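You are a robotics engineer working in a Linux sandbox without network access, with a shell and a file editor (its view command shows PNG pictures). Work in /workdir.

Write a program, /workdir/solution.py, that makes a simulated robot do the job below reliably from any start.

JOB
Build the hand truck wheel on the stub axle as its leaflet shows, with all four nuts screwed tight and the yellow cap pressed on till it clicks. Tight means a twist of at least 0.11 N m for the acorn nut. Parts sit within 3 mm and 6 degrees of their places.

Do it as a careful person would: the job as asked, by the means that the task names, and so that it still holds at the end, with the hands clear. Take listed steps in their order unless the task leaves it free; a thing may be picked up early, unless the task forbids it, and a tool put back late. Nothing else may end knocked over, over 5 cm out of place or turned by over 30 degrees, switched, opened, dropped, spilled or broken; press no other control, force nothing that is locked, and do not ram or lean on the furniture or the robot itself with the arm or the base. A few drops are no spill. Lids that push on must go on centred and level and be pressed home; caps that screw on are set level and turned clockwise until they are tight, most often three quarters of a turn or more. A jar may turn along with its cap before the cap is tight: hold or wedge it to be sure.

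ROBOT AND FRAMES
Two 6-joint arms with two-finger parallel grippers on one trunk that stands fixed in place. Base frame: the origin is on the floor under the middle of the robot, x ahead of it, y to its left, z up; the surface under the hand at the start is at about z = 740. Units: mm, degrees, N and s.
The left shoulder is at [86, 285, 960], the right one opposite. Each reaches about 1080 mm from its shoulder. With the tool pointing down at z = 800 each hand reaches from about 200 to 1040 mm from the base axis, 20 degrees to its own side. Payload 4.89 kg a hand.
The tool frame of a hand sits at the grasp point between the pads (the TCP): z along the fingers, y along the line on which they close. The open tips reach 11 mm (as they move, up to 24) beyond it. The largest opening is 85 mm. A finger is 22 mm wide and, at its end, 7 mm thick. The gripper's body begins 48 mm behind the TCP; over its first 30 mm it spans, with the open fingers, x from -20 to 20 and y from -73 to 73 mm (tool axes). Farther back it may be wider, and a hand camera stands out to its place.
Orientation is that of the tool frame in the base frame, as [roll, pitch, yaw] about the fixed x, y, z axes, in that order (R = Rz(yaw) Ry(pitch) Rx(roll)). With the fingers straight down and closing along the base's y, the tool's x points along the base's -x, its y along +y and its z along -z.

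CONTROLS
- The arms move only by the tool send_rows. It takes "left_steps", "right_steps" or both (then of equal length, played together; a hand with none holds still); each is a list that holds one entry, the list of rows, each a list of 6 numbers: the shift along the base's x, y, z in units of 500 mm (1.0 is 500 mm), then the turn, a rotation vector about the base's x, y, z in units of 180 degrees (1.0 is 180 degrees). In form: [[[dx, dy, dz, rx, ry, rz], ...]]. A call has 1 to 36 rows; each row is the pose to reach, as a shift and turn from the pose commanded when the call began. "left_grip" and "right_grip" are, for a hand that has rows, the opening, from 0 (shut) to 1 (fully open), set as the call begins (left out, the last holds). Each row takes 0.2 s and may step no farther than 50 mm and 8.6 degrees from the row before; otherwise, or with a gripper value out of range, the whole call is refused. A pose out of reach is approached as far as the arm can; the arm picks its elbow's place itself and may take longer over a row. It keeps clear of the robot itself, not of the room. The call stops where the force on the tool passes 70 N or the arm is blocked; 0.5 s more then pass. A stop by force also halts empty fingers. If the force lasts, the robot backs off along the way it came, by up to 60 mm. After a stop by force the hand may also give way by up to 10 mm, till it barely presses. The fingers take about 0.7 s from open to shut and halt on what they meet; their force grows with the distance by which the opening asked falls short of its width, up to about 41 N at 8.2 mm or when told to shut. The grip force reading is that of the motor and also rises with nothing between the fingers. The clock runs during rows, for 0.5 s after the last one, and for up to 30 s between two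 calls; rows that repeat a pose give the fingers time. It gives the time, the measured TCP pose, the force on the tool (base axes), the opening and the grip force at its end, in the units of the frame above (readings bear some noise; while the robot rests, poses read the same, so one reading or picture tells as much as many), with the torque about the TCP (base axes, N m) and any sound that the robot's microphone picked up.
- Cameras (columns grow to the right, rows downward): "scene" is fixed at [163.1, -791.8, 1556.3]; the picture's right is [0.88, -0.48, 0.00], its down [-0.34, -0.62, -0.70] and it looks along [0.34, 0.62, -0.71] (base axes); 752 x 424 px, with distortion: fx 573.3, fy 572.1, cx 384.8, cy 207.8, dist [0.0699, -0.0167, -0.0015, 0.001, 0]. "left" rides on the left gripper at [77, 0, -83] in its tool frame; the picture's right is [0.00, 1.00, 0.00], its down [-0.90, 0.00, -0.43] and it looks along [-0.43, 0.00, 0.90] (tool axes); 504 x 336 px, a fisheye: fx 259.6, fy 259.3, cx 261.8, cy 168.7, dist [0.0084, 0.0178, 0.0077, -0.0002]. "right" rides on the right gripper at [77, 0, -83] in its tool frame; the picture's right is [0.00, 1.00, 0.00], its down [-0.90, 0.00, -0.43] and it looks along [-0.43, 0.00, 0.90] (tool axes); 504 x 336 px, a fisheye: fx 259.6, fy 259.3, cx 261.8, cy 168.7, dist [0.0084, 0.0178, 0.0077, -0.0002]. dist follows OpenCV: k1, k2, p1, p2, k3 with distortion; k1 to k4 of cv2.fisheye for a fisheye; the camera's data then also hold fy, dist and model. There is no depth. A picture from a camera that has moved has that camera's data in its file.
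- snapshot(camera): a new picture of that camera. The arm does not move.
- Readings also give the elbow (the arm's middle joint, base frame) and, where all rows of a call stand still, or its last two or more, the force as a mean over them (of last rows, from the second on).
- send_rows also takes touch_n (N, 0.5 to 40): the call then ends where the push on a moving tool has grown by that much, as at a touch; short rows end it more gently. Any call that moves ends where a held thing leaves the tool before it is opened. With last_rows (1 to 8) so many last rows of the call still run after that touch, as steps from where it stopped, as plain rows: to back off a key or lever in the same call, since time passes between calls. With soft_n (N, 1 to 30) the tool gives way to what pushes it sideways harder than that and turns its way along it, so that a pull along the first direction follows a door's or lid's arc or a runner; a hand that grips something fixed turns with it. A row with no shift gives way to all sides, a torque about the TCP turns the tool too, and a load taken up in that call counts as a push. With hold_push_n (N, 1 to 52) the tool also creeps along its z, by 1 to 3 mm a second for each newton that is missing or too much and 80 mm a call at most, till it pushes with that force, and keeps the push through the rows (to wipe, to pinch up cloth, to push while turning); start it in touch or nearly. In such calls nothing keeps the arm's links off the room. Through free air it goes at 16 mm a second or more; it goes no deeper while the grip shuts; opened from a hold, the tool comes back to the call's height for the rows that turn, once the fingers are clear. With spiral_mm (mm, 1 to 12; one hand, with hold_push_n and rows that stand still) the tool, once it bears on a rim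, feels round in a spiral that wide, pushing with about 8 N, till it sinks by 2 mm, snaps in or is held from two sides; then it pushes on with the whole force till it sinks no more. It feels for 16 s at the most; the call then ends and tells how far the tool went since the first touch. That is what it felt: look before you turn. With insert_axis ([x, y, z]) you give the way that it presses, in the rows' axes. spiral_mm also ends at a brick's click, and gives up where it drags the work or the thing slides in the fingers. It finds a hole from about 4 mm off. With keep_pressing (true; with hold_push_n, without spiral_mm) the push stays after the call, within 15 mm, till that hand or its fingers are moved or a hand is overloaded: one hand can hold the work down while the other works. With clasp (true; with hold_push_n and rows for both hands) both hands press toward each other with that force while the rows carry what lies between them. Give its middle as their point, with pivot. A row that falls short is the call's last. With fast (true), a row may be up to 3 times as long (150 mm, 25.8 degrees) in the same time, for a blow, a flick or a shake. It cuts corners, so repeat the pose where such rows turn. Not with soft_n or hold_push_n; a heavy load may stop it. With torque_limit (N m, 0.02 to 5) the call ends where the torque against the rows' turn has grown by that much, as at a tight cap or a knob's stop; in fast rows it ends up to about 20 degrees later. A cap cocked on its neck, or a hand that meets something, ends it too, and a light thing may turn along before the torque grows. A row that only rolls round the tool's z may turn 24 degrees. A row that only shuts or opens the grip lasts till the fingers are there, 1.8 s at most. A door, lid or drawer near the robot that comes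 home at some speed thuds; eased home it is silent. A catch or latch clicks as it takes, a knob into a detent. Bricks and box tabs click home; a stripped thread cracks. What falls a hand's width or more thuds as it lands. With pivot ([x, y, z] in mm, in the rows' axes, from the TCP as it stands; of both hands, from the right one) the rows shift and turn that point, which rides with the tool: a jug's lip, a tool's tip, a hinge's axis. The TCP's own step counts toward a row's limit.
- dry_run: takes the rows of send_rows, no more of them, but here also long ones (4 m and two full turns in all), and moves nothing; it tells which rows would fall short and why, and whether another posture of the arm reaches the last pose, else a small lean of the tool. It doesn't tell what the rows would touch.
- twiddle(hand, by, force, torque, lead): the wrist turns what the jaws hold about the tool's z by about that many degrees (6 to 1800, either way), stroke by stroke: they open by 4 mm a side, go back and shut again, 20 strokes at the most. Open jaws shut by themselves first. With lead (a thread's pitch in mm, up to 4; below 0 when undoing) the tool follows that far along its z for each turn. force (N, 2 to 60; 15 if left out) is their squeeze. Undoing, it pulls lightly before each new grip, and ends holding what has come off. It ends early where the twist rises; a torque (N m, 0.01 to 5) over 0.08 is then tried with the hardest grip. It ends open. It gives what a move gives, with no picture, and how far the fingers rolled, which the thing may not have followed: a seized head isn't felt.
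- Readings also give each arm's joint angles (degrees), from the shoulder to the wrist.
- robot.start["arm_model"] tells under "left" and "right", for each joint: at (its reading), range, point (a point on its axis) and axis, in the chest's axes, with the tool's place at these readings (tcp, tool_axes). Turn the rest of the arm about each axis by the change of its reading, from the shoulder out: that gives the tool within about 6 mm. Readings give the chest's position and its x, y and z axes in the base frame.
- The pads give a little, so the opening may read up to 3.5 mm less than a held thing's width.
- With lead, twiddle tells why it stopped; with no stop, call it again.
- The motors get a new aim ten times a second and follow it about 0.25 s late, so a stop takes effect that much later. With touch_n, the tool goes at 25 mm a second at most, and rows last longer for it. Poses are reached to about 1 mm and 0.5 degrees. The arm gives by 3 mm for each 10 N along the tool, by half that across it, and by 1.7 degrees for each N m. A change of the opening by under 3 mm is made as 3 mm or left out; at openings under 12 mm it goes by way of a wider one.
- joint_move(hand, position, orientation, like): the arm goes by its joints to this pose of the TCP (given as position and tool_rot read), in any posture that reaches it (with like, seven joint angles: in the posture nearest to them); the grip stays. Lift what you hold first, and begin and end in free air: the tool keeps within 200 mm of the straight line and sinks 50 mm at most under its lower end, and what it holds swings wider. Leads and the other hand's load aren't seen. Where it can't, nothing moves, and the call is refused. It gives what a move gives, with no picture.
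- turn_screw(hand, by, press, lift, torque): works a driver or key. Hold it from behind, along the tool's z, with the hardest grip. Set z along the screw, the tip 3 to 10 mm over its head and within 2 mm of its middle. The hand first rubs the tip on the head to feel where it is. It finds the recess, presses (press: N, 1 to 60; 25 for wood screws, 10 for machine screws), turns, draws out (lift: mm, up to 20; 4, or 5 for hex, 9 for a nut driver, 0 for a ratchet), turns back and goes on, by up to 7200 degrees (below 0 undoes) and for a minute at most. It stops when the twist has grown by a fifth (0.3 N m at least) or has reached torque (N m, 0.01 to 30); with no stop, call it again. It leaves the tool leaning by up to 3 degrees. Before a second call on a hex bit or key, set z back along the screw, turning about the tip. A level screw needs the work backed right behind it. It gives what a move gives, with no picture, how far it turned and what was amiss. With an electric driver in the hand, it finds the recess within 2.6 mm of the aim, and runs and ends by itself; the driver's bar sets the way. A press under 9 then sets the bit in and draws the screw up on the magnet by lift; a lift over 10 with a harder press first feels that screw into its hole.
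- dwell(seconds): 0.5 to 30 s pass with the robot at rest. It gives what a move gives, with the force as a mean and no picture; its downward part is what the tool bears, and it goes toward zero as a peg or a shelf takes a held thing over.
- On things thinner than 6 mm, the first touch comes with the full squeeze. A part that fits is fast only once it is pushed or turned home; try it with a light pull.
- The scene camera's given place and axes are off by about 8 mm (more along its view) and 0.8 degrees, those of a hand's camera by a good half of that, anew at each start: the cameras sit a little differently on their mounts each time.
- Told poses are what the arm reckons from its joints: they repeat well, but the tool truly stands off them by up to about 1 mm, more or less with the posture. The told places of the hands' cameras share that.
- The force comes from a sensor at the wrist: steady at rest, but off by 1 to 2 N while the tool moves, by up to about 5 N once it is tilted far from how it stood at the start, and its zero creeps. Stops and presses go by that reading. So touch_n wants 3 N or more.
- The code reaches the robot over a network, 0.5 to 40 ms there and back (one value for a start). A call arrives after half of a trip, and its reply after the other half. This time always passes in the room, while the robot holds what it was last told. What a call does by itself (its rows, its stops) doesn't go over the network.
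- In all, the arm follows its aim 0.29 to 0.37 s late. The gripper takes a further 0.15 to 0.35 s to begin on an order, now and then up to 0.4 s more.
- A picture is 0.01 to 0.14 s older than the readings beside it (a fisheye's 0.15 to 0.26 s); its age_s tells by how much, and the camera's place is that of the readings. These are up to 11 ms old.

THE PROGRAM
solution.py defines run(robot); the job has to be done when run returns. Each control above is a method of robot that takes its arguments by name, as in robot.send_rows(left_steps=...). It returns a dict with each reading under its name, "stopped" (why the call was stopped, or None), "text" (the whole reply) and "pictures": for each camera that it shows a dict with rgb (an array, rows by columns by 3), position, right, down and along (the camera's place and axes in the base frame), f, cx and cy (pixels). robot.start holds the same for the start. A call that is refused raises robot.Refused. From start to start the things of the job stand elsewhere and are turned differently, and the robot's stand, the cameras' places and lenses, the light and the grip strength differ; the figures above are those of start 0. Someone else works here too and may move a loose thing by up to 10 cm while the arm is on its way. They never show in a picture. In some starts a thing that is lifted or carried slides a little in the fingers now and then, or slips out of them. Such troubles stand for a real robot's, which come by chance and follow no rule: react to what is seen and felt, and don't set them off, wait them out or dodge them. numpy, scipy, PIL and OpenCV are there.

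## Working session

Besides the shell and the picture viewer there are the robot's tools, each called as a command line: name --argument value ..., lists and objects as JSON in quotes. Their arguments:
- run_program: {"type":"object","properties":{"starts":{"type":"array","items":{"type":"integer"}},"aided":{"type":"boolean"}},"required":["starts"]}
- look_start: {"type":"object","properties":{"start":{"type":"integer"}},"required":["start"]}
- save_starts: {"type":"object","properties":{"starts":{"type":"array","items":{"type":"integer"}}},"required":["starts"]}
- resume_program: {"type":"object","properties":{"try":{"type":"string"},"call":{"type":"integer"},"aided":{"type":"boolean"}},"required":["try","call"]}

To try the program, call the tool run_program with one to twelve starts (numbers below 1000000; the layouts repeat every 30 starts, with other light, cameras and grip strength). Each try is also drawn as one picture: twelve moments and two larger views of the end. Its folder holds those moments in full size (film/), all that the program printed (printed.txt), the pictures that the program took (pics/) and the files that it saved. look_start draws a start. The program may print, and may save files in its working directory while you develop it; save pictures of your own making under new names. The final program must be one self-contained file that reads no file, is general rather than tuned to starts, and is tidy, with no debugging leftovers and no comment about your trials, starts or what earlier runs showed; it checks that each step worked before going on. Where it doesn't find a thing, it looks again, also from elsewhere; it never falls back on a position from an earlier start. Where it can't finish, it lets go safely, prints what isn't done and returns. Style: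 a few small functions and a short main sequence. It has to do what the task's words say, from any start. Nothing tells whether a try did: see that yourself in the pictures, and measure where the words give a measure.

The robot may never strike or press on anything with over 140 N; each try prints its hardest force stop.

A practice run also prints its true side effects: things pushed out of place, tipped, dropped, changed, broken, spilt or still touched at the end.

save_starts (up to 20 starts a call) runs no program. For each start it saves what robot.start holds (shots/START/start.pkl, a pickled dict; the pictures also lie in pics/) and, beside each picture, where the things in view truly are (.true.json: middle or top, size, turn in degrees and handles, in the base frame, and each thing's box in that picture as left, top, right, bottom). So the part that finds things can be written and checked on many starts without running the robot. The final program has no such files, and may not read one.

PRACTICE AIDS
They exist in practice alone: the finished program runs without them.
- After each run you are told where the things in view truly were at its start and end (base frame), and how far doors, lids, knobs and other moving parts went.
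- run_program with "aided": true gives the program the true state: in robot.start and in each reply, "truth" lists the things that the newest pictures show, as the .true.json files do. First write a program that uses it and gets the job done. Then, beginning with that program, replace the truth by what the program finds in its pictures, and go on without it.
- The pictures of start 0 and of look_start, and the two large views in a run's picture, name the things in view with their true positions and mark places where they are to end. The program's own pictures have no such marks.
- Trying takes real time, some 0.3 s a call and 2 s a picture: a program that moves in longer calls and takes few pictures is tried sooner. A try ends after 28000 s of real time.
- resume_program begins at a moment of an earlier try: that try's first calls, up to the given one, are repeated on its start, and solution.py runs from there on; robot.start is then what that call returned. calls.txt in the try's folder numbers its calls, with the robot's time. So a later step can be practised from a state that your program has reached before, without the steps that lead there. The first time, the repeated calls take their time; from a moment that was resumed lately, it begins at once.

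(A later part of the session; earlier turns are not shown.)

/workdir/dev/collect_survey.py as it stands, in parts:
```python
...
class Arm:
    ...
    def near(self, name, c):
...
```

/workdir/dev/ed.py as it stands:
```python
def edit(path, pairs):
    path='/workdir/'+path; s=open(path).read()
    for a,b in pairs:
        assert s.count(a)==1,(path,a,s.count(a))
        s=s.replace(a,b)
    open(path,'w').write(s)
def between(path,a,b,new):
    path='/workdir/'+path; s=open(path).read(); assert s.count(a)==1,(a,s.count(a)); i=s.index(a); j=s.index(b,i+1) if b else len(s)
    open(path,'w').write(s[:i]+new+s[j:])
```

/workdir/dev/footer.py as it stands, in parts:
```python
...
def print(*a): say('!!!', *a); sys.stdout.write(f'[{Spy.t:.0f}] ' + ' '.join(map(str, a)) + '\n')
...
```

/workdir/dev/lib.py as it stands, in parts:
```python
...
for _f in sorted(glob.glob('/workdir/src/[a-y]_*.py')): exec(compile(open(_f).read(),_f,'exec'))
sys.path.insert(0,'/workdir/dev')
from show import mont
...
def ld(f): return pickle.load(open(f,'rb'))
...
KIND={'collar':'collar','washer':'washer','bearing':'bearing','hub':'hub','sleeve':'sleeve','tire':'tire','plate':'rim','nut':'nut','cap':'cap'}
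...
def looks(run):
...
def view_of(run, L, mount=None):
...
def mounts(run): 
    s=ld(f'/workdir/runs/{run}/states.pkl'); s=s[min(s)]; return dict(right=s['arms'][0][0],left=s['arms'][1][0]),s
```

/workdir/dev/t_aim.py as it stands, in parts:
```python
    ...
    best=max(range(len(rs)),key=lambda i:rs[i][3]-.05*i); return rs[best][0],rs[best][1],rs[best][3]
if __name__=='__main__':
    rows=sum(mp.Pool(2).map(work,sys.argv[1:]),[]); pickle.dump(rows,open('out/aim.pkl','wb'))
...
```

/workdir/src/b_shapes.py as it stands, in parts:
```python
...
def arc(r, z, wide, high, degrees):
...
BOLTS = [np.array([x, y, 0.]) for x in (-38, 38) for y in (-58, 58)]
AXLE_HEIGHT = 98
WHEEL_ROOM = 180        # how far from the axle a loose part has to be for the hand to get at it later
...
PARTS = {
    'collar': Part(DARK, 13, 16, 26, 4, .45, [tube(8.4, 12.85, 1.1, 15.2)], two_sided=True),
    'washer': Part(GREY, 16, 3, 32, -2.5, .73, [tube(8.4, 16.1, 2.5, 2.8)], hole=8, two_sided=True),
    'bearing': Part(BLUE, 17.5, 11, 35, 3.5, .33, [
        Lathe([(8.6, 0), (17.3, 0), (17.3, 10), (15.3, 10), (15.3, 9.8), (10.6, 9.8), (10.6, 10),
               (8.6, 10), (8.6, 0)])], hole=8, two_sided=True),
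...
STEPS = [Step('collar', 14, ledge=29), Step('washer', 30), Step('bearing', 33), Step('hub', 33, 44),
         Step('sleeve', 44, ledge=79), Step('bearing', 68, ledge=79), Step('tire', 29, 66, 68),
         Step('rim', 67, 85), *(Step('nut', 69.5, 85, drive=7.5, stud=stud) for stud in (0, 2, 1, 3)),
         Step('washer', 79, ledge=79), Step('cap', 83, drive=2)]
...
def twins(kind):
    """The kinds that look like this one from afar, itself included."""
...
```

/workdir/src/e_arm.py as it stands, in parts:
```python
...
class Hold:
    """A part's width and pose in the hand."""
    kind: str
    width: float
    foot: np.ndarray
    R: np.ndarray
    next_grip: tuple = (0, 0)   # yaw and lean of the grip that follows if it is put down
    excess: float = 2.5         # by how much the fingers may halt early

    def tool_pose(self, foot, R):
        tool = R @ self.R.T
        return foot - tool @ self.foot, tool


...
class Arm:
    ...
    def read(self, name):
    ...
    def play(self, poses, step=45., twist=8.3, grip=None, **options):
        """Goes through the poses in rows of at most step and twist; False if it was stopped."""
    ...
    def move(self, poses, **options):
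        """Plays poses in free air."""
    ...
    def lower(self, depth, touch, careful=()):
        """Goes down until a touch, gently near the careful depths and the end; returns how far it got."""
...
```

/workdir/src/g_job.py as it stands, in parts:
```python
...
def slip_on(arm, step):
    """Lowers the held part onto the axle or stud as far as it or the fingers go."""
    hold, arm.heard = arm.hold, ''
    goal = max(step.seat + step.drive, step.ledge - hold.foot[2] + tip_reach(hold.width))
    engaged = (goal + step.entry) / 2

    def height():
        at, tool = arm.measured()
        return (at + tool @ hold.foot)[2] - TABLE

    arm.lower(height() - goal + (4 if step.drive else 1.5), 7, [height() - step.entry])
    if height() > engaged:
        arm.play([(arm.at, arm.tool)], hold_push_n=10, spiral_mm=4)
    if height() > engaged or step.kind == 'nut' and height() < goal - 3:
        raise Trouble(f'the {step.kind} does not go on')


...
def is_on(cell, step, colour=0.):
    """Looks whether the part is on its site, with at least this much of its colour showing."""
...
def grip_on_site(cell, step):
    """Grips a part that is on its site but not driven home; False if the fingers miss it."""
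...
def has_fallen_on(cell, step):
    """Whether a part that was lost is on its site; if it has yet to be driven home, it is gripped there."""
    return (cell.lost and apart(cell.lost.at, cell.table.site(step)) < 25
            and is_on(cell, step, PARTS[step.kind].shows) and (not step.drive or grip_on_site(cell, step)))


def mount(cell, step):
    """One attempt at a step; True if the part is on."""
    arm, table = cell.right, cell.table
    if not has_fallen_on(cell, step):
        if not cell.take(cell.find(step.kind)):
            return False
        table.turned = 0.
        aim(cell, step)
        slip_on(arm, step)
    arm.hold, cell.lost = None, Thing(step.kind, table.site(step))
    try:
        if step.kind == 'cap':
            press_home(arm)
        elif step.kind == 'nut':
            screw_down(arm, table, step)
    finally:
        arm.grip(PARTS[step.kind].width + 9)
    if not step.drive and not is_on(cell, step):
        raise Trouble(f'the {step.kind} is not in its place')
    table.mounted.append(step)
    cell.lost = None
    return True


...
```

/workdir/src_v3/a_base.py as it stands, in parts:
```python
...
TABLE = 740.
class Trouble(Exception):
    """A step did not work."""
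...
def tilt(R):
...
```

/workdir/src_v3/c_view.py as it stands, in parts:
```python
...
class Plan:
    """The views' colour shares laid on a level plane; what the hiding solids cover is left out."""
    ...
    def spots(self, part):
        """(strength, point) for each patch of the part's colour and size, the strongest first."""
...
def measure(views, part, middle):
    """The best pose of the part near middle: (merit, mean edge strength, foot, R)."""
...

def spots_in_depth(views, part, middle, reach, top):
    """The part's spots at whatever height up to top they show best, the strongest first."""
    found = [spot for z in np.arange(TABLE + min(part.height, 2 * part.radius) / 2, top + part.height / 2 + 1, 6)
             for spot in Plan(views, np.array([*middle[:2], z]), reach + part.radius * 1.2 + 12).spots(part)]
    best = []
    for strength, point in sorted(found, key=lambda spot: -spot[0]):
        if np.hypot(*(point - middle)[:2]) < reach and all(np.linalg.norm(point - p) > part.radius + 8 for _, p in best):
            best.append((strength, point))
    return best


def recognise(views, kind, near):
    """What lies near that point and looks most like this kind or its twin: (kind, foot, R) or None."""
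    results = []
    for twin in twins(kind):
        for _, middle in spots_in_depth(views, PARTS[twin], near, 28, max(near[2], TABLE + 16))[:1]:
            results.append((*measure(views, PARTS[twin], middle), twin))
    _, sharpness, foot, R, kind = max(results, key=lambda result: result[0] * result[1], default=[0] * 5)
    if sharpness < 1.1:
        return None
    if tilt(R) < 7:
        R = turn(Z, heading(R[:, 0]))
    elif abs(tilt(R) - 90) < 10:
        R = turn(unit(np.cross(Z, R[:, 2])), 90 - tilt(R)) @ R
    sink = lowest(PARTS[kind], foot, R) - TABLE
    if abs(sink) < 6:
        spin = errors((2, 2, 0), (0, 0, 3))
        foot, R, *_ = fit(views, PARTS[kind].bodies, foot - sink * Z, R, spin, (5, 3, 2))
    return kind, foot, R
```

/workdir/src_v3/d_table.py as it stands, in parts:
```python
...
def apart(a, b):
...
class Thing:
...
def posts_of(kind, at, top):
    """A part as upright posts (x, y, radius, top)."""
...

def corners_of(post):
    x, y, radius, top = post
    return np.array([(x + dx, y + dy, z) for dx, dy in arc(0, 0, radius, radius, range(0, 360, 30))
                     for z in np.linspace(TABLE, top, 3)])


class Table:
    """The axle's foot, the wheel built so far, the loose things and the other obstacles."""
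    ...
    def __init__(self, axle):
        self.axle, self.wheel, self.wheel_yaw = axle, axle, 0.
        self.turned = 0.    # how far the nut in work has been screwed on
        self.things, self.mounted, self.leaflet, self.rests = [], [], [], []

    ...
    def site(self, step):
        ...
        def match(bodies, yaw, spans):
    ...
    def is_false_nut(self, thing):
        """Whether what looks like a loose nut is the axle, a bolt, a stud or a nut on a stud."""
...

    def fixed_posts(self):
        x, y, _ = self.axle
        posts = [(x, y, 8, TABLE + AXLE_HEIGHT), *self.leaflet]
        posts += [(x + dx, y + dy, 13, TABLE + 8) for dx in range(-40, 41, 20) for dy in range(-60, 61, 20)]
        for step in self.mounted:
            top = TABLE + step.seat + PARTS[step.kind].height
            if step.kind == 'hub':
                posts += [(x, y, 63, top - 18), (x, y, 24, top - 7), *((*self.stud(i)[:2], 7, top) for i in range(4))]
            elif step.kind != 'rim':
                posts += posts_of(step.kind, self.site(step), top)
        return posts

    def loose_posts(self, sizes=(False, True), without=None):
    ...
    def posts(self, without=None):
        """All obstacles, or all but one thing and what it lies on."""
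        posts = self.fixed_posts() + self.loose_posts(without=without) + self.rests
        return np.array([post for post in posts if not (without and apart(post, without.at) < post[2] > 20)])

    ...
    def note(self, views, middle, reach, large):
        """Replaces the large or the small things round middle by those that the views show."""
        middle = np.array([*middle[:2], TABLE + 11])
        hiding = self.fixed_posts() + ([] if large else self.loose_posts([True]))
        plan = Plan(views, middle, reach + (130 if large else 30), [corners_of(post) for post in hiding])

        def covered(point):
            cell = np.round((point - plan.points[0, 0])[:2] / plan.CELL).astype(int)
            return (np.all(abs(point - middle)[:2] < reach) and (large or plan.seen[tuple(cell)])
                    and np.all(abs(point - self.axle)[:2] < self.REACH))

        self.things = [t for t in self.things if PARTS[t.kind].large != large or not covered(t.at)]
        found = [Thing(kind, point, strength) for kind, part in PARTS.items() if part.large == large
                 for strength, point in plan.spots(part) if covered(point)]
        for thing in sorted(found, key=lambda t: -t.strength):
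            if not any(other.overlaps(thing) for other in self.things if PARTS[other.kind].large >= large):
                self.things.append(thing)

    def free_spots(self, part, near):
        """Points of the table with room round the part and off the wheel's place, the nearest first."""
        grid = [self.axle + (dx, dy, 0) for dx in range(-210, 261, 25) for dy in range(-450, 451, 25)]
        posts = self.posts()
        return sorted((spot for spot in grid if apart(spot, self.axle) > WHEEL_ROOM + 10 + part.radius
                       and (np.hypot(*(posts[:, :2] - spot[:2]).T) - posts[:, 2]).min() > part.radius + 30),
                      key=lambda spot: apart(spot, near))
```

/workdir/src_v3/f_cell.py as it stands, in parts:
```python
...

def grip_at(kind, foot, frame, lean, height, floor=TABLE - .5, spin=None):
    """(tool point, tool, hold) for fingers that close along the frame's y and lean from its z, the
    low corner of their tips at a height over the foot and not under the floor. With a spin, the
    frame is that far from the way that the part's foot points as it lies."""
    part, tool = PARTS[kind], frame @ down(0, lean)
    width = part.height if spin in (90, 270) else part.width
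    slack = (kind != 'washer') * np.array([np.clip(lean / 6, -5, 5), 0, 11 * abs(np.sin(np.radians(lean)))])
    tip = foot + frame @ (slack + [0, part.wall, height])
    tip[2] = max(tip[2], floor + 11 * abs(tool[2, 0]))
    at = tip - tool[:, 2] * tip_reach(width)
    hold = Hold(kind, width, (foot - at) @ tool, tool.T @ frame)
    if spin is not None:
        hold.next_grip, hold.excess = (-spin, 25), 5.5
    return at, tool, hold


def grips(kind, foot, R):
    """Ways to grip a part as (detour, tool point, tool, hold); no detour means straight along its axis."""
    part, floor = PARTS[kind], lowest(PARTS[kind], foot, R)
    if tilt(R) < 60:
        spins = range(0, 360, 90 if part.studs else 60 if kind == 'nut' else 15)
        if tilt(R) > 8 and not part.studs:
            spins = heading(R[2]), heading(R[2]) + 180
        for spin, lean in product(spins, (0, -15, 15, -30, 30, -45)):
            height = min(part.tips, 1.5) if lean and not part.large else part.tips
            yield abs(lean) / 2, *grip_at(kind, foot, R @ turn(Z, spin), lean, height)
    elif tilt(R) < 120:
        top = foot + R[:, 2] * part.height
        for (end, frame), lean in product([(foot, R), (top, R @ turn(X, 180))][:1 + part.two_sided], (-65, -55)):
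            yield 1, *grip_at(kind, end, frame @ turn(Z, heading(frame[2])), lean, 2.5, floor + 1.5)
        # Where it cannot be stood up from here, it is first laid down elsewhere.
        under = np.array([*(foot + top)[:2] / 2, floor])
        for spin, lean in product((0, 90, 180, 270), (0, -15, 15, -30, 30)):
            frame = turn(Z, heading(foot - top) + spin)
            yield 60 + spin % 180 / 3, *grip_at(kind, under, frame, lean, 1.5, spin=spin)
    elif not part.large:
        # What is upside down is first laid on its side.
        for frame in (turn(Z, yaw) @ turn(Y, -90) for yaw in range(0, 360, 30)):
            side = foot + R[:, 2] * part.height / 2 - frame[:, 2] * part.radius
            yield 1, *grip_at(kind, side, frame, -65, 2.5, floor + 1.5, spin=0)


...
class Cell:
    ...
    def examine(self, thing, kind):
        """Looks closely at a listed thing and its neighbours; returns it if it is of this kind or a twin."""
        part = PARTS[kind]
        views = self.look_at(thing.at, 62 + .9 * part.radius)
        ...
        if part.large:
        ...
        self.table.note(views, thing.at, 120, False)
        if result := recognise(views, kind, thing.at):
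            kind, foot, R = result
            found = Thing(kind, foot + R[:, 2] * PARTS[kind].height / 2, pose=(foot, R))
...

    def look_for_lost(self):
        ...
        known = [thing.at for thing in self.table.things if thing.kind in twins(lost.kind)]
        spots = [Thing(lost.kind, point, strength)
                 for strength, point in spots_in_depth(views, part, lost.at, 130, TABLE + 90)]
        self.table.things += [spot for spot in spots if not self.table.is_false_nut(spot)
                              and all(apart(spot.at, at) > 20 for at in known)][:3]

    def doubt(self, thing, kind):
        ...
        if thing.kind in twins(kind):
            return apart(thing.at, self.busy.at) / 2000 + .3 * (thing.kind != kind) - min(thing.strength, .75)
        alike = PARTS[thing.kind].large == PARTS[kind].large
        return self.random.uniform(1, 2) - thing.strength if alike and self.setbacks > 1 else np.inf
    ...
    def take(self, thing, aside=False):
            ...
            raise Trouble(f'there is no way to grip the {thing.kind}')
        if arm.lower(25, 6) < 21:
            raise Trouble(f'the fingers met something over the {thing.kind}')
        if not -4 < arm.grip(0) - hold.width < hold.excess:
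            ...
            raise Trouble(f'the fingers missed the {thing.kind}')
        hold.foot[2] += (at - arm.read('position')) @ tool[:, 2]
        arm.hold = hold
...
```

View /workdir/out/hubunder.png

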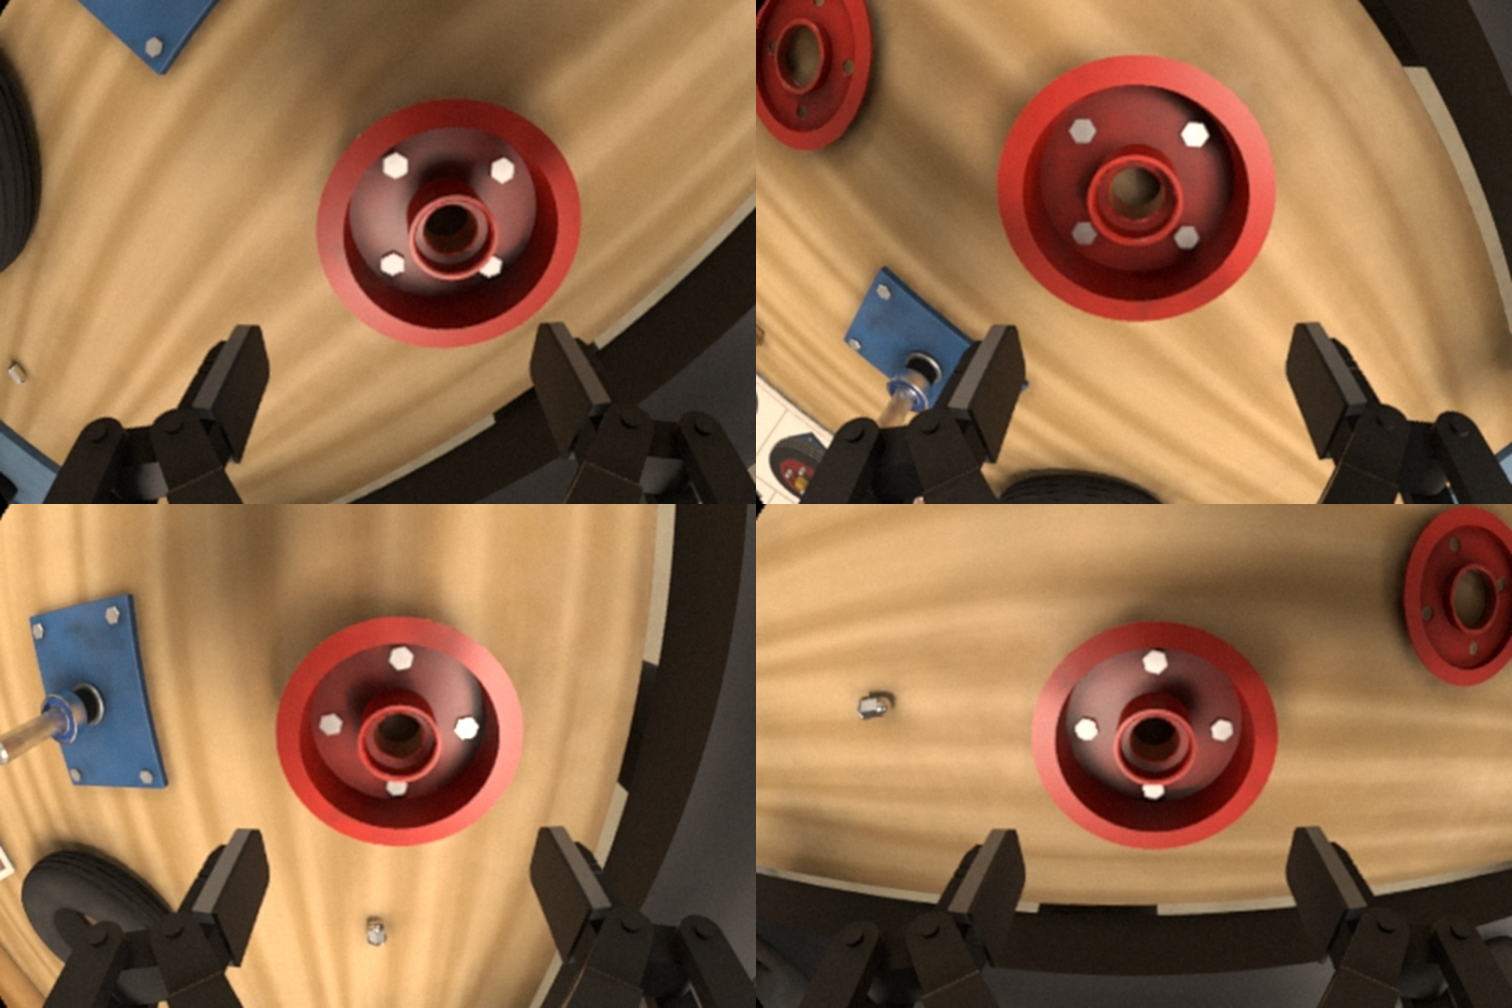

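```bash
cd /workdir; cat > /tmp/e1.py <<'EOF'
import sys; sys.path.insert(0,'dev')
from ed import *
# ---- perception
between('src/c_view.py','def spots_in_depth(','def recognise(','')
edit('src/c_view.py',[('''def recognise(views, kind, near):
    """What lies near that point and looks most like this kind or its twin: (kind, foot, R) or None."""
    results = []
    for twin in twins(kind):
        for _, middle in spots_in_depth(views, PARTS[twin], near, 28, max(near[2], TABLE + 16))[:1]:
            results.append((*measure(views, PARTS[twin], middle), twin))
''','''def recognise(views, guesses):
    """The guess that fits best, with its pose: (kind, foot, R) or None."""
    results = [(*measure(views, PARTS[guess.kind], guess.at), guess.kind) for guess in guesses]
''')])
edit('src/d_table.py',[('''def corners_of(post):
    x, y, radius, top = post
    return np.array([(x + dx, y + dy, z) for dx, dy in arc(0, 0, radius, radius, range(0, 360, 30))
                     for z in np.linspace(TABLE, top, 3)])
''','''def corners_of(post, base=TABLE):
    x, y, radius, top = post
    return np.array([(x + dx, y + dy, z) for dx, dy in arc(0, 0, radius, radius, range(0, 360, 30))
                     for z in np.linspace(base, top, 3)])


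def top_at(posts, point, margin):
    """The height of what stands within margin of the point."""
    return max((post[3] for post in posts if apart(post, point) < post[2] + margin), default=TABLE)
'''),
('''    def fixed_posts(self):
        x, y, _ = self.axle
        posts = [(x, y, 8, TABLE + AXLE_HEIGHT), *self.leaflet]
''','''    def wheel_posts(self):
        x, y, _ = self.axle
        posts = [(x, y, 8, TABLE + AXLE_HEIGHT), *((x + dx, y + dy, 8, TABLE + 13) for dx, dy, _ in BOLTS)]
'''),
("posts = self.fixed_posts() + self.loose_posts(without=without) + self.rests","posts = self.wheel_posts() + self.leaflet + self.loose_posts(without=without) + self.rests"),
("hiding = self.fixed_posts() + ([]","hiding = self.wheel_posts() + self.leaflet + ([]"),
("np.all(abs(point - self.axle)[:2] < self.REACH))","np.all(abs(point - self.axle)[:2] < self.REACH + 60 * large))"),
('''    def free_spots(self''','''    def spots(self, views, kind, middle, reach):
        """What may be this kind of part round middle, on the table or on top of something, the clearest first."""
        part, wheel = PARTS[kind], self.wheel_posts()
        below = wheel + self.rests + [post for t in self.things if PARTS[t.kind].large and t.kind not in twins(kind)
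                                      for post in posts_of(t.kind, t.at, TABLE + 54)]
        hiding = [corners_of(post, top_at(wheel, post, -10)) for post in wheel
                  if post[2] < 20 and post[3] > TABLE + 8 and not part.large]
        low, high = min(part.height / 2, part.radius), max(part.height / 2, min(part.radius, 16)) + 5
        found, best = [], []
        for z in np.arange(TABLE + low, top_at(below, middle, reach + part.radius) + high, 6):
            plan = Plan(views, np.array([*middle[:2], z]), reach + part.radius * 1.2 + 12, hiding)
            found += [Thing(kind, point, strength) for strength, point in plan.spots(part)
                      if apart(point, middle) < reach and z < top_at(below, point, part.radius) + high
                      and (part.large or z > top_at(wheel, point, -10) + low - 5)]
        for thing in sorted(found, key=lambda t: -t.strength):
            if all(np.linalg.norm(thing.at - other.at) > part.radius + 8 for other in best):
                best.append(thing)
        return [thing for thing in best if not self.is_false_nut(thing)]

    def free_spots(self''')])
edit('src/f_cell.py',[('''        if result := recognise(views, kind, thing.at):
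''','''        guesses = [guess for twin in twins(kind)
                   for guess in self.table.spots(views, twin, thing.at, 25 + part.radius / 3)[:1]]
        if result := recognise(views, guesses):
'''),
('''        spots = [Thing(lost.kind, point, strength)
                 for strength, point in spots_in_depth(views, part, lost.at, 130, TABLE + 90)]
        self.table.things += [spot for spot in spots if not self.table.is_false_nut(spot)
                              and all(apart(spot.at, at) > 20 for at in known)][:3]
''','''        self.table.things += [spot for spot in self.table.spots(views, lost.kind, lost.at, 130)
                              if all(apart(spot.at, at) > 20 for at in known)][:3]
'''),
("""            return apart(thing.at, self.busy.at) / 2000 + .3 * (thing.kind != kind) - min(thing.strength, .75)
""","""            in_the_way = apart(thing.at, self.table.axle) < WHEEL_ROOM
            return (apart(thing.at, self.busy.at) / 2000 + .3 * (thing.kind != kind) - .3 * in_the_way
                    - min(thing.strength, .75))
"""),
# ---- grips
("def grip_at(kind, foot, frame, lean, height, floor=TABLE - .5, spin=None):","def grip_at(kind, foot, frame, lean, height, floor=TABLE - .5, feel=0., spin=None):"),
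("hold = Hold(kind, width, (foot - at) @ tool, tool.T @ frame)","hold = Hold(kind, width, (foot - at) @ tool, tool.T @ frame, feel)"),
("lean, 2.5, floor + 1.5)\n        # Where","lean, 2.5, floor + 1.5, 2.5)\n        # Where"),
("*grip_at(kind, under, frame, lean, 1.5, spin=spin)","*grip_at(kind, under, frame, lean, 4.5, feel=5.5, spin=spin)"),
("-65, 2.5, floor + 1.5, spin=0)","-65, 2.5, floor + 1.5, 2.5, spin=0)"),
("if arm.lower(25, 6) < 21:\n            raise Trouble(f'the fingers met","if arm.lower(25 + hold.feel, 6) < 21 - hold.feel:\n            raise Trouble(f'the fingers met"),
("hold.foot[2] += (at - arm.read('position')) @ tool[:, 2]","hold.foot += (at - arm.read('position'))[2] * tool[2]"),
])
edit('src/e_arm.py',[("    next_grip: tuple","    feel: float = 0.            # how far above or below their aim the tips may find the floor\n    next_grip: tuple")])
edit('src/g_job.py',[('''    arm.lower(height() - goal + (4 if step.drive else 1.5), 7, [height() - step.entry])
    if height() > engaged:
        arm.play([(arm.at, arm.tool)], hold_push_n=10, spiral_mm=4)
''','''    # A spiral would cock the tire, which is held by one side; it is tried at several places instead.
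    over = arm.at - (height() - step.entry) * Z
    for shift in [(0, 0), *arc(0, 0, 1.6, 1.6, range(0, 600, 100))]:
        if any(shift):
            arm.move([(over + [*shift, 0], arm.tool)])
        arm.lower(height() - goal + (4 if step.drive else 1.5), 7, [height() - step.entry])
        if height() <= engaged or step.kind != 'tire':
            break
    if height() > engaged and step.kind != 'tire':
        arm.play([(arm.at, arm.tool)], hold_push_n=10, spiral_mm=4)
'''),
('''    return (cell.lost and apart(cell.lost.at, cell.table.site(step)) < 25
            and is_on(cell, step, PARTS[step.kind].shows) and (not step.drive or grip_on_site(cell, step)))
''','''    return (is_on(cell, step, PARTS[step.kind].shows) and cell.lost
            and apart(cell.lost.at, cell.table.site(step)) < 25 and (not step.drive or grip_on_site(cell, step)))
'''),
("    if not has_fallen_on(cell, step):","    if not (cell.setbacks and has_fallen_on(cell, step)):")])
EOF
python3 /tmp/e1.py; grep -n "fixed_posts\|spots_in_depth\|recognise" src/*.py dev/*.py | cut -c1-150; cat dev/t_twin.py
```

```text
src/c_view.py:204:def recognise(views, guesses):
src/f_cell.py:160:        if result := recognise(views, guesses):
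dev/t_meas.py:5:    sp=spots_in_depth(views,P,c0+rs.uniform(-8,8,3),25,TABLE+(16 if P.radius<50 else 0))
dev/t_sv.py:21:        plan=Plan(views,tb.axle+11*Z,tb.REACH+40,[corners_of(p) for p in tb.fixed_posts()])
import re,glob,collections,numpy as np
G=collections.defaultdict(list)
for f in glob.glob('runs/0[12][0-9]_*/log.txt'):
    if int(f[5:8])<16: continue
    for l in open(f):
        m=re.match(r' MEASURE #(\d+) merit (\S+) sharp (\S+) (\w+) c\[(.*?)\] tilt (\S+).*?err \[(.*?)\] true tilt (\d+)',l)
        if m: G[f[5:16],int(m[1])].append((m[4],float(m[2]),float(m[3]),float(m[6]),np.linalg.norm(np.array(m[7].split(),float)),int(m[8])))
R=collections.defaultdict(list)
for k,v in G.items():
    good=[x for x in v if x[4]<8]
    if len(v)==2 and len(good)==1:
        g=good[0]; b=[x for x in v if x is not g][0]
        R[g[0]].append((g[1]/b[1],g[2]/b[2],g[1]*g[2]/b[1]/b[2],k))
    for g in good:
        if abs(g[3]-g[5])>8: print('TILT',k,g)
    if not good: print('none',k,[(x[0],x[1],x[2],x[3],round(x[4])) for x in v])
for k,v in R.items():
    a=np.array([x[:3] for x in v]); print(k,len(v),'min merit ratio, sharp ratio, product',a.min(0).round(2),np.median(a,0).round(2))
for kind in ('collar','washer','bearing','hub','sleeve','tire','rim','nut','cap'):
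    s=[x[2] for v in G.values() for x in v if x[0]==kind and x[4]<8]; print(kind,len(s),np.percentile(s,[0,5,50]).round(2))
```

```bash
cd /workdir; sed -i 's/min(part.radius, 16)) + 5/min(part.radius, 16)) + 8/' src/d_table.py; cat > dev/t_exam.py <<'EOF'
# re-runs examine on logged views: t_exam.py RUN.. [-v]
import sys; sys.path.insert(0,'/workdir/dev')
from lib import *
from multiprocessing import Pool
def table_of(s):
    tb=Table(s['axle']); tb.wheel,tb.wheel_yaw,tb.leaflet,tb.rests,tb.mounted=s['wheel'],s['wheel_yaw'],s['leaflet'],s['rests'],STEPS[:s['done']]
    tb.things=[Thing(*t) for t in s['things']]; return tb
def one(run):
    cv2.setNumThreads(1)
    Ls=looks(run); byn={L['n']:L for L in Ls}; S=ld(f'/workdir/runs/{run}/states.pkl'); out=[]
    lines=open(f'/workdir/runs/{run}/log.txt').read().split('\n'); last=0; yaw=None
    for i,l in enumerate(lines):
        if m:=re.match(r'  (\d+) t',l): last=int(m[1])
        if m:=re.match(r' WHEEL #\d+ True \[(.*?)\] yaw (\S+)',l): yaw=(np.array(m[1].split(),float),float(m[2]))
        m=re.match(r'EXAMINE (\w+) \[(.*?)\] (\S+) for (\w+)',l)
        if not m: continue
        two=[L for L in Ls if L['n']>last and 'examine' in L['who']][:2]
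        if len(two)<2: continue
        tb=table_of(S[max(k for k in S if k<=last)]); at=np.array(m[2].split(),float); kind=m[4]; part=PARTS[kind]
        if yaw: tb.wheel,tb.wheel_yaw=yaw
        views=[view_of(run,L) for L in two]
        if part.large: tb.note(views,at,160,True)
        tb.note(views,at,120,False)
        guesses=[g for tw in twins(kind) for g in tb.spots(views,tw,at,25+part.radius/3)[:1]]
        r=recognise(views,guesses)
        ts=[t for t in two[1]['truth']+two[0]['truth'] if KIND.get(t['name'].split()[-1]) in twins(kind) and apart(t['centre'],at)<30+part.radius/3]
        t=min(ts,key=lambda t:np.linalg.norm(t['centre']-at),default=None)
        if r: c=r[1]+r[2][:,2]*PARTS[r[0]].height/2
        ok=(not r and not t) or (r and t and KIND[t['name'].split()[-1]]==r[0] and np.linalg.norm(c-t['centre'])<4 and (abs(tilt(r[2])-t['tilt'])<12 or PARTS[r[0]].two_sided and abs(180-tilt(r[2])-t['tilt'])<12))
        out.append((bool(ok),f"{run} #{two[0]['n']} {kind} at {at} -> {r and (r[0],c,round(tilt(r[2])))} true {t and (t['name'],t['centre'],t['tilt'])}"))
    return out
if __name__=='__main__':
    runs=[a for a in sys.argv[1:] if a[0]!='-']
    with Pool(2) as p: R=sum(p.map(one,runs,1),[])
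    for ok,s in R:
        if not ok or '-v' in sys.argv: print(ok,s.replace('array',''))
    print(sum(r[0] for r in R),'of',len(R))
EOF
export OMP_NUM_THREADS=1 OPENBLAS_NUM_THREADS=1; time python3 dev/t_exam.py $(ls runs | grep ^021)
```

```text
multiprocessing.pool.RemoteTraceback: 
"""
Traceback (most recent call last):
  File "/workdir/dev/t_exam.py", line 19, in one
    tb=table_of(S[max(k for k in S if k<=last)]); at=np.array(m[2].split(),float); kind=m[4]; part=PARTS[kind]
                  ~~~^^^^^^^^^^^^^^^^^^^^^^^^^
ValueError: max() iterable argument is empty
"""

The above exception was the direct cause of the following exception:

Traceback (most recent call last):
  File "/workdir/dev/t_exam.py", line 34, in <module>
    with Pool(2) as p: R=sum(p.map(one,runs,1),[])
                             ~~~~~^^^^^^^^^^^^
ValueError: max() iterable argument is empty

real	0m0.384s
user	0m0.297s
sys	0m0.049s
```

```bash
cd /workdir; python3 - <<'EOF'
import sys; sys.path.insert(0,'dev')
from ed import *
edit('dev/t_exam.py',[("        if m:=re.match(r' WHEEL","        if m:=re.match(r'====.* call (\\d+)',l): last=int(m[1])\n        if m:=re.match(r' WHEEL")])
EOF
export OMP_NUM_THREADS=1 OPENBLAS_NUM_THREADS=1; time python3 dev/t_exam.py $(ls runs | grep ^021)
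```

```text
False 021_start35 #317 nut at [668.04 364.65 751.  ] -> ('washer', ([680.29, 392.79, 756.  ]), 90) true ('acorn nut', [684.0, 390.0, 747.0], 90)
False 021_start57 #512 nut at [505.78 386.49 751.  ] -> ('nut', ([506.96, 388.7 , 747.5 ]), 90) true ('acorn nut', [507.0, 383.0, 747.0], 90)
251 of 253
real	1m7.479s
user	2m12.873s
sys	0m0.193s
```

```bash
cd /workdir; ls; wc -l src/*.py; cat src/a_base.py src/b_shapes.py
```

```text
dev
out
pics
runs
shots
solution.py
src
src_v1
src_v2
src_v3
start0
   58 src/a_base.py
  145 src/b_shapes.py
  218 src/c_view.py
  165 src/d_table.py
  212 src/e_arm.py
  285 src/f_cell.py
  206 src/g_job.py
 1289 total
"""Builds the hand truck wheel on its stub axle, in the leaflet's order.

Lengths are mm, angles degrees. A pose is a point and a rotation matrix; a part's point is the
middle of its foot and its z is its axis.
"""
from contextlib import suppress
from dataclasses import dataclass
from itertools import product

import cv2
import numpy as np
from scipy.spatial.distance import cdist
from scipy.spatial.transform import Rotation

X, Y, Z = np.eye(3)
TABLE = 740.


class Trouble(Exception):
    """A step did not work."""


class Unreachable(Trouble):
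    """The arm cannot take a way; it has not moved."""


class Dropped(Trouble):
    """A part left the fingers; the second argument tells which and where."""


def unit(v):
    return v / (np.linalg.norm(v, axis=-1, keepdims=True) + 1e-12)


def turn(axis, degrees=1.):
    return Rotation.from_rotvec(np.multiply(axis, degrees), degrees=True).as_matrix()


def turn_between(start, end):
    return Rotation.from_matrix(end @ start.T).as_rotvec(degrees=True)


def heading(v):
    return np.degrees(np.arctan2(v[1], v[0]))


def tilt(R):
    return np.degrees(np.arccos(np.clip(R[2, 2], -1, 1)))


def down(yaw=0., lean=0.):
    """Tool pointing down with its camera behind, the tips leaning forward, turned by yaw."""
    return turn(Z, yaw) @ turn(Y, 180 - lean)


def tip_reach(gap):
    return np.interp(gap, [15, 25, 35, 50, 70, 85], [24.1, 23.9, 23.2, 20.8, 16.2, 10.8])


# ---------------------------------------------------------------- the parts' shapes

class Lathe:
    """A body turned from a profile of (radius, height) corners, as a mesh of edges."""

    def __init__(self, profile, sides=36, at=(0, 0, 0), stretch=1.):
        self.profile, self.at = np.array(profile, float), np.array(at, float)
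        r, z = self.profile.T[:, :, None]
        angle = np.radians(90 + (np.arange(sides) + .5) * 360 / sides)
        grid = np.stack([r * np.cos(angle), r * np.sin(angle) * stretch, z + 0 * angle], -1) + at
        around, along = np.roll(grid, -1, 1) - grid, np.diff(grid, axis=0)
        faces = unit(np.cross(around[:-1] + around[1:], along))
        ring_faces = np.concatenate([faces[:1], faces, faces[-1:]])
        edges = [(grid, around, ring_faces[:-1], ring_faces[1:]),
                 (grid[:-1], along, np.roll(faces, 1, 1), faces)]
        start, run, left, right = (np.concatenate([a.reshape(-1, 3) for a in both])
                                   for both in zip(*edges))
        pieces = np.ceil(np.linalg.norm(run, axis=1) / (2 + r.max() / 10)).astype(int)
        edge = np.repeat(np.arange(len(run)), pieces)
        share = np.concatenate([(np.arange(n) + .5) / n for n in pieces if n])
        self.points = start[edge] + share[:, None] * run[edge]
        self.runs, self.faces = run[edge] / pieces[edge, None], np.stack([left[edge], right[edge]])
        self.sharp = (left * right).sum(1)[edge] < .75
        self.section = cv2.fillPoly(np.zeros((440, 440), np.uint8), [np.int32(self.profile * 4)], 1)
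        self.section = cv2.erode(self.section, np.ones((3, 3))) * (sides > 4)

    def contour(self, eye):
        """Points and runs of the creases and outlines that face the eye."""
        front = ((eye - self.points) * self.faces).sum(2) > 0
        shown = (front[0] != front[1]) | (front[0] & self.sharp)
        return self.points[shown], self.runs[shown]

    def holds(self, points):
        x, y, z = np.moveaxis(points - self.at, -1, 0) * 4
        return self.section[np.clip(z, -1, 439).astype(int), np.minimum(np.hypot(x, y), 439).astype(int)] > 0


def tube(inner, outer, low, high):
    return Lathe([(inner, low), (outer, low), (outer, high), (inner, high), (inner, low)])


def arc(r, z, wide, high, degrees):
    return [(r + wide * np.cos(a), z + high * np.sin(a)) for a in np.radians(degrees)]


def contour(bodies, eye):
    """What the eye sees of several bodies' contours, in their own frame."""
    points, runs = map(np.concatenate, zip(*(body.contour(eye) for body in bodies)))
    rays = points + unit(eye - points) * np.geomspace(1.5, 60, 10)[:, None, None]
    seen = ~np.any([body.holds(rays).any(0) for body in bodies], 0)
    return points[seen], runs[seen]


@dataclass(frozen=True)
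class Part:
    colour: int
    radius: float
    height: float
    width: float        # of the place where it is gripped
    tips: float         # height of the finger tips over its foot in that grip
    shows: float        # the least share of its outer edge that has its colour once it is on
    bodies: list
    hole: float = 0.    # radius within which its colour does not show from above
    wall: float = 0.    # distance of the grip from its axis
    studs: bool = False
    two_sided: bool = False

    @property
    def large(self):
        return self.radius > 50


RED, BLUE, YELLOW, DARK, GREY = range(5)
STUDS = [turn(Z, angle) @ X * 38 for angle in (45, 135, 225, 315)]
BOLTS = [np.array([x, y, 0.]) for x in (-38, 38) for y in (-58, 58)]
AXLE_HEIGHT = 98
WHEEL_ROOM = 180        # how far from the axle a loose part has to be for the hand to get at it later
STAND = [Lathe([(0, 0), (70.7, 0), (70.7, 7.5), (0, 7.5)], 4, stretch=1.4),
         Lathe([(15, 7.5), (15, 13), (7.7, 13)]),
         Lathe([(0, 14), (7.7, 14), (7.7, 95), (6, AXLE_HEIGHT), (0, AXLE_HEIGHT)])]
PARTS = {
    'collar': Part(DARK, 13, 16, 26, 4, .45, [tube(8.4, 12.85, 1.1, 15.2)], two_sided=True),
    'washer': Part(GREY, 16, 3, 32, -2.5, .73, [tube(8.4, 16.1, 2.5, 2.8)], hole=8, two_sided=True),
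    'bearing': Part(BLUE, 17.5, 11, 35, 3.5, .33, [
        Lathe([(8.6, 0), (17.3, 0), (17.3, 10), (15.3, 10), (15.3, 9.8), (10.6, 9.8), (10.6, 10),
               (8.6, 10), (8.6, 0)])], hole=8, two_sided=True),
    'hub': Part(RED, 62.5, 53, 41, 36.5, .35, [
        Lathe([(18, 0), (62.5, 0), (62.5, 2), (52.5, 2), (52.5, 33), (50, 35), (20, 35), (20, 46),
               (18, 46), (18, 0)], 48),
        *(Lathe([(0, 35), (4, 35), (4, 52), (0, 52)], 12, at) for at in STUDS)], studs=True),
    'sleeve': Part(YELLOW, 11.5, 24, 23, 8, .05, [tube(8.5, 11.4, 1.1, 22.9)], two_sided=True),
    'tire': Part(DARK, 100, 52, 47, 32, .45, [
        Lathe([(64, .7), *arc(83.6, 19.6, 16.4, 18.9, range(-90, 1, 30)),
               *arc(83.6, 32.4, 16.4, 18.9, range(0, 91, 30)), (64, 51.3), (53.4, 43.6), (53.4, 8.4), (64, .7)], 48)],
        hole=50, wall=76, two_sided=True),
    'rim': Part(RED, 62.5, 12, 48.5, 4, .56, [
        Lathe([(21.5, 0), (50, 0), (62.3, 8), (62.3, 10), (50.2, 10), (50, 2), (24, 2), (24, 11),
               (21.5, 11), (21.5, 0)], 48),
        *(Lathe([(6, 2), (4.7, 2), (4.7, 0)], 12, at) for at in STUDS)], hole=21, studs=True),
    'nut': Part(GREY, 7.5, 23, 13, 3, 0, [
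        Lathe([(4.3, 8), (4.3, 0), (8, 0), (8, 1.8), (6, 1.8)], 18),
        Lathe([(0, 1.8), (7.5, 1.8), (7.5, 17.2), (0, 17.2)], 6),
        Lathe(arc(0, 17.3, 5.8, 5.7, range(0, 91, 30)), 12)]),
    'cap': Part(YELLOW, 15, 22, 30, 3, .5, [
        Lathe([(0, 13), (8, 13), (8, 1), (15.1, 1), (15.1, 12.7),
               *arc(0, 13, 14.7, 8, range(15, 91, 15))])]),
}


@dataclass(frozen=True)
class Step:
    """One step of the leaflet; the heights are over the table."""
    kind: str
    seat: float                     # where the part's foot ends
    entry: float = AXLE_HEIGHT      # where it meets what it has to slip over
    ledge: float = 0.               # what the finger tips cannot get below
    drive: float = 0.               # how far it is screwed or pressed to get to its seat
    stud: int = None


STEPS = [Step('collar', 14, ledge=29), Step('washer', 30), Step('bearing', 33), Step('hub', 33, 44),
         Step('sleeve', 44, ledge=79), Step('bearing', 68, ledge=79), Step('tire', 29, 66, 68),
         Step('rim', 67, 85), *(Step('nut', 69.5, 85, drive=7.5, stud=stud) for stud in (0, 2, 1, 3)),
         Step('washer', 79, ledge=79), Step('cap', 83, drive=2)]
HUB, RIM = STEPS[3], STEPS[7]
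PITCH = 1.25
SCREWED_NUTS = [Lathe([(8, 0), (8, 1.8), (7, 1.8), (7, 17.2), *arc(0, 17.3, 5.8, 5.7, range(0, 91, 30))],
                      12, at + 36.5 * Z) for at in STUDS]
TIGHT, AMPLE = .125, .17        # the least twist that counts for a nut and the one aimed at, N m


def twins(kind):
    """The kinds that look like this one from afar, itself included."""
    return [other for other, part in PARTS.items()
            if (part.colour, part.large) == (PARTS[kind].colour, PARTS[kind].large)]


def finger_slices(gap):
    """Corners of cross-sections through one finger, from its tip to the palm, in the tool frame."""
    tip, inner = tip_reach(gap), gap / 2
    slices = [(tip, 11, inner, inner + 7), (tip - 19, 11, inner, inner + 11),
              (tip - 38, 14, inner, inner + 17), (-48, 20, 0, .75 * inner + 41), (-78, 20, 0, 63 + inner / 4)]
    return np.array([[(x, y, z) for x in (-half, half) for y in sides] for z, half, *sides in slices])
```

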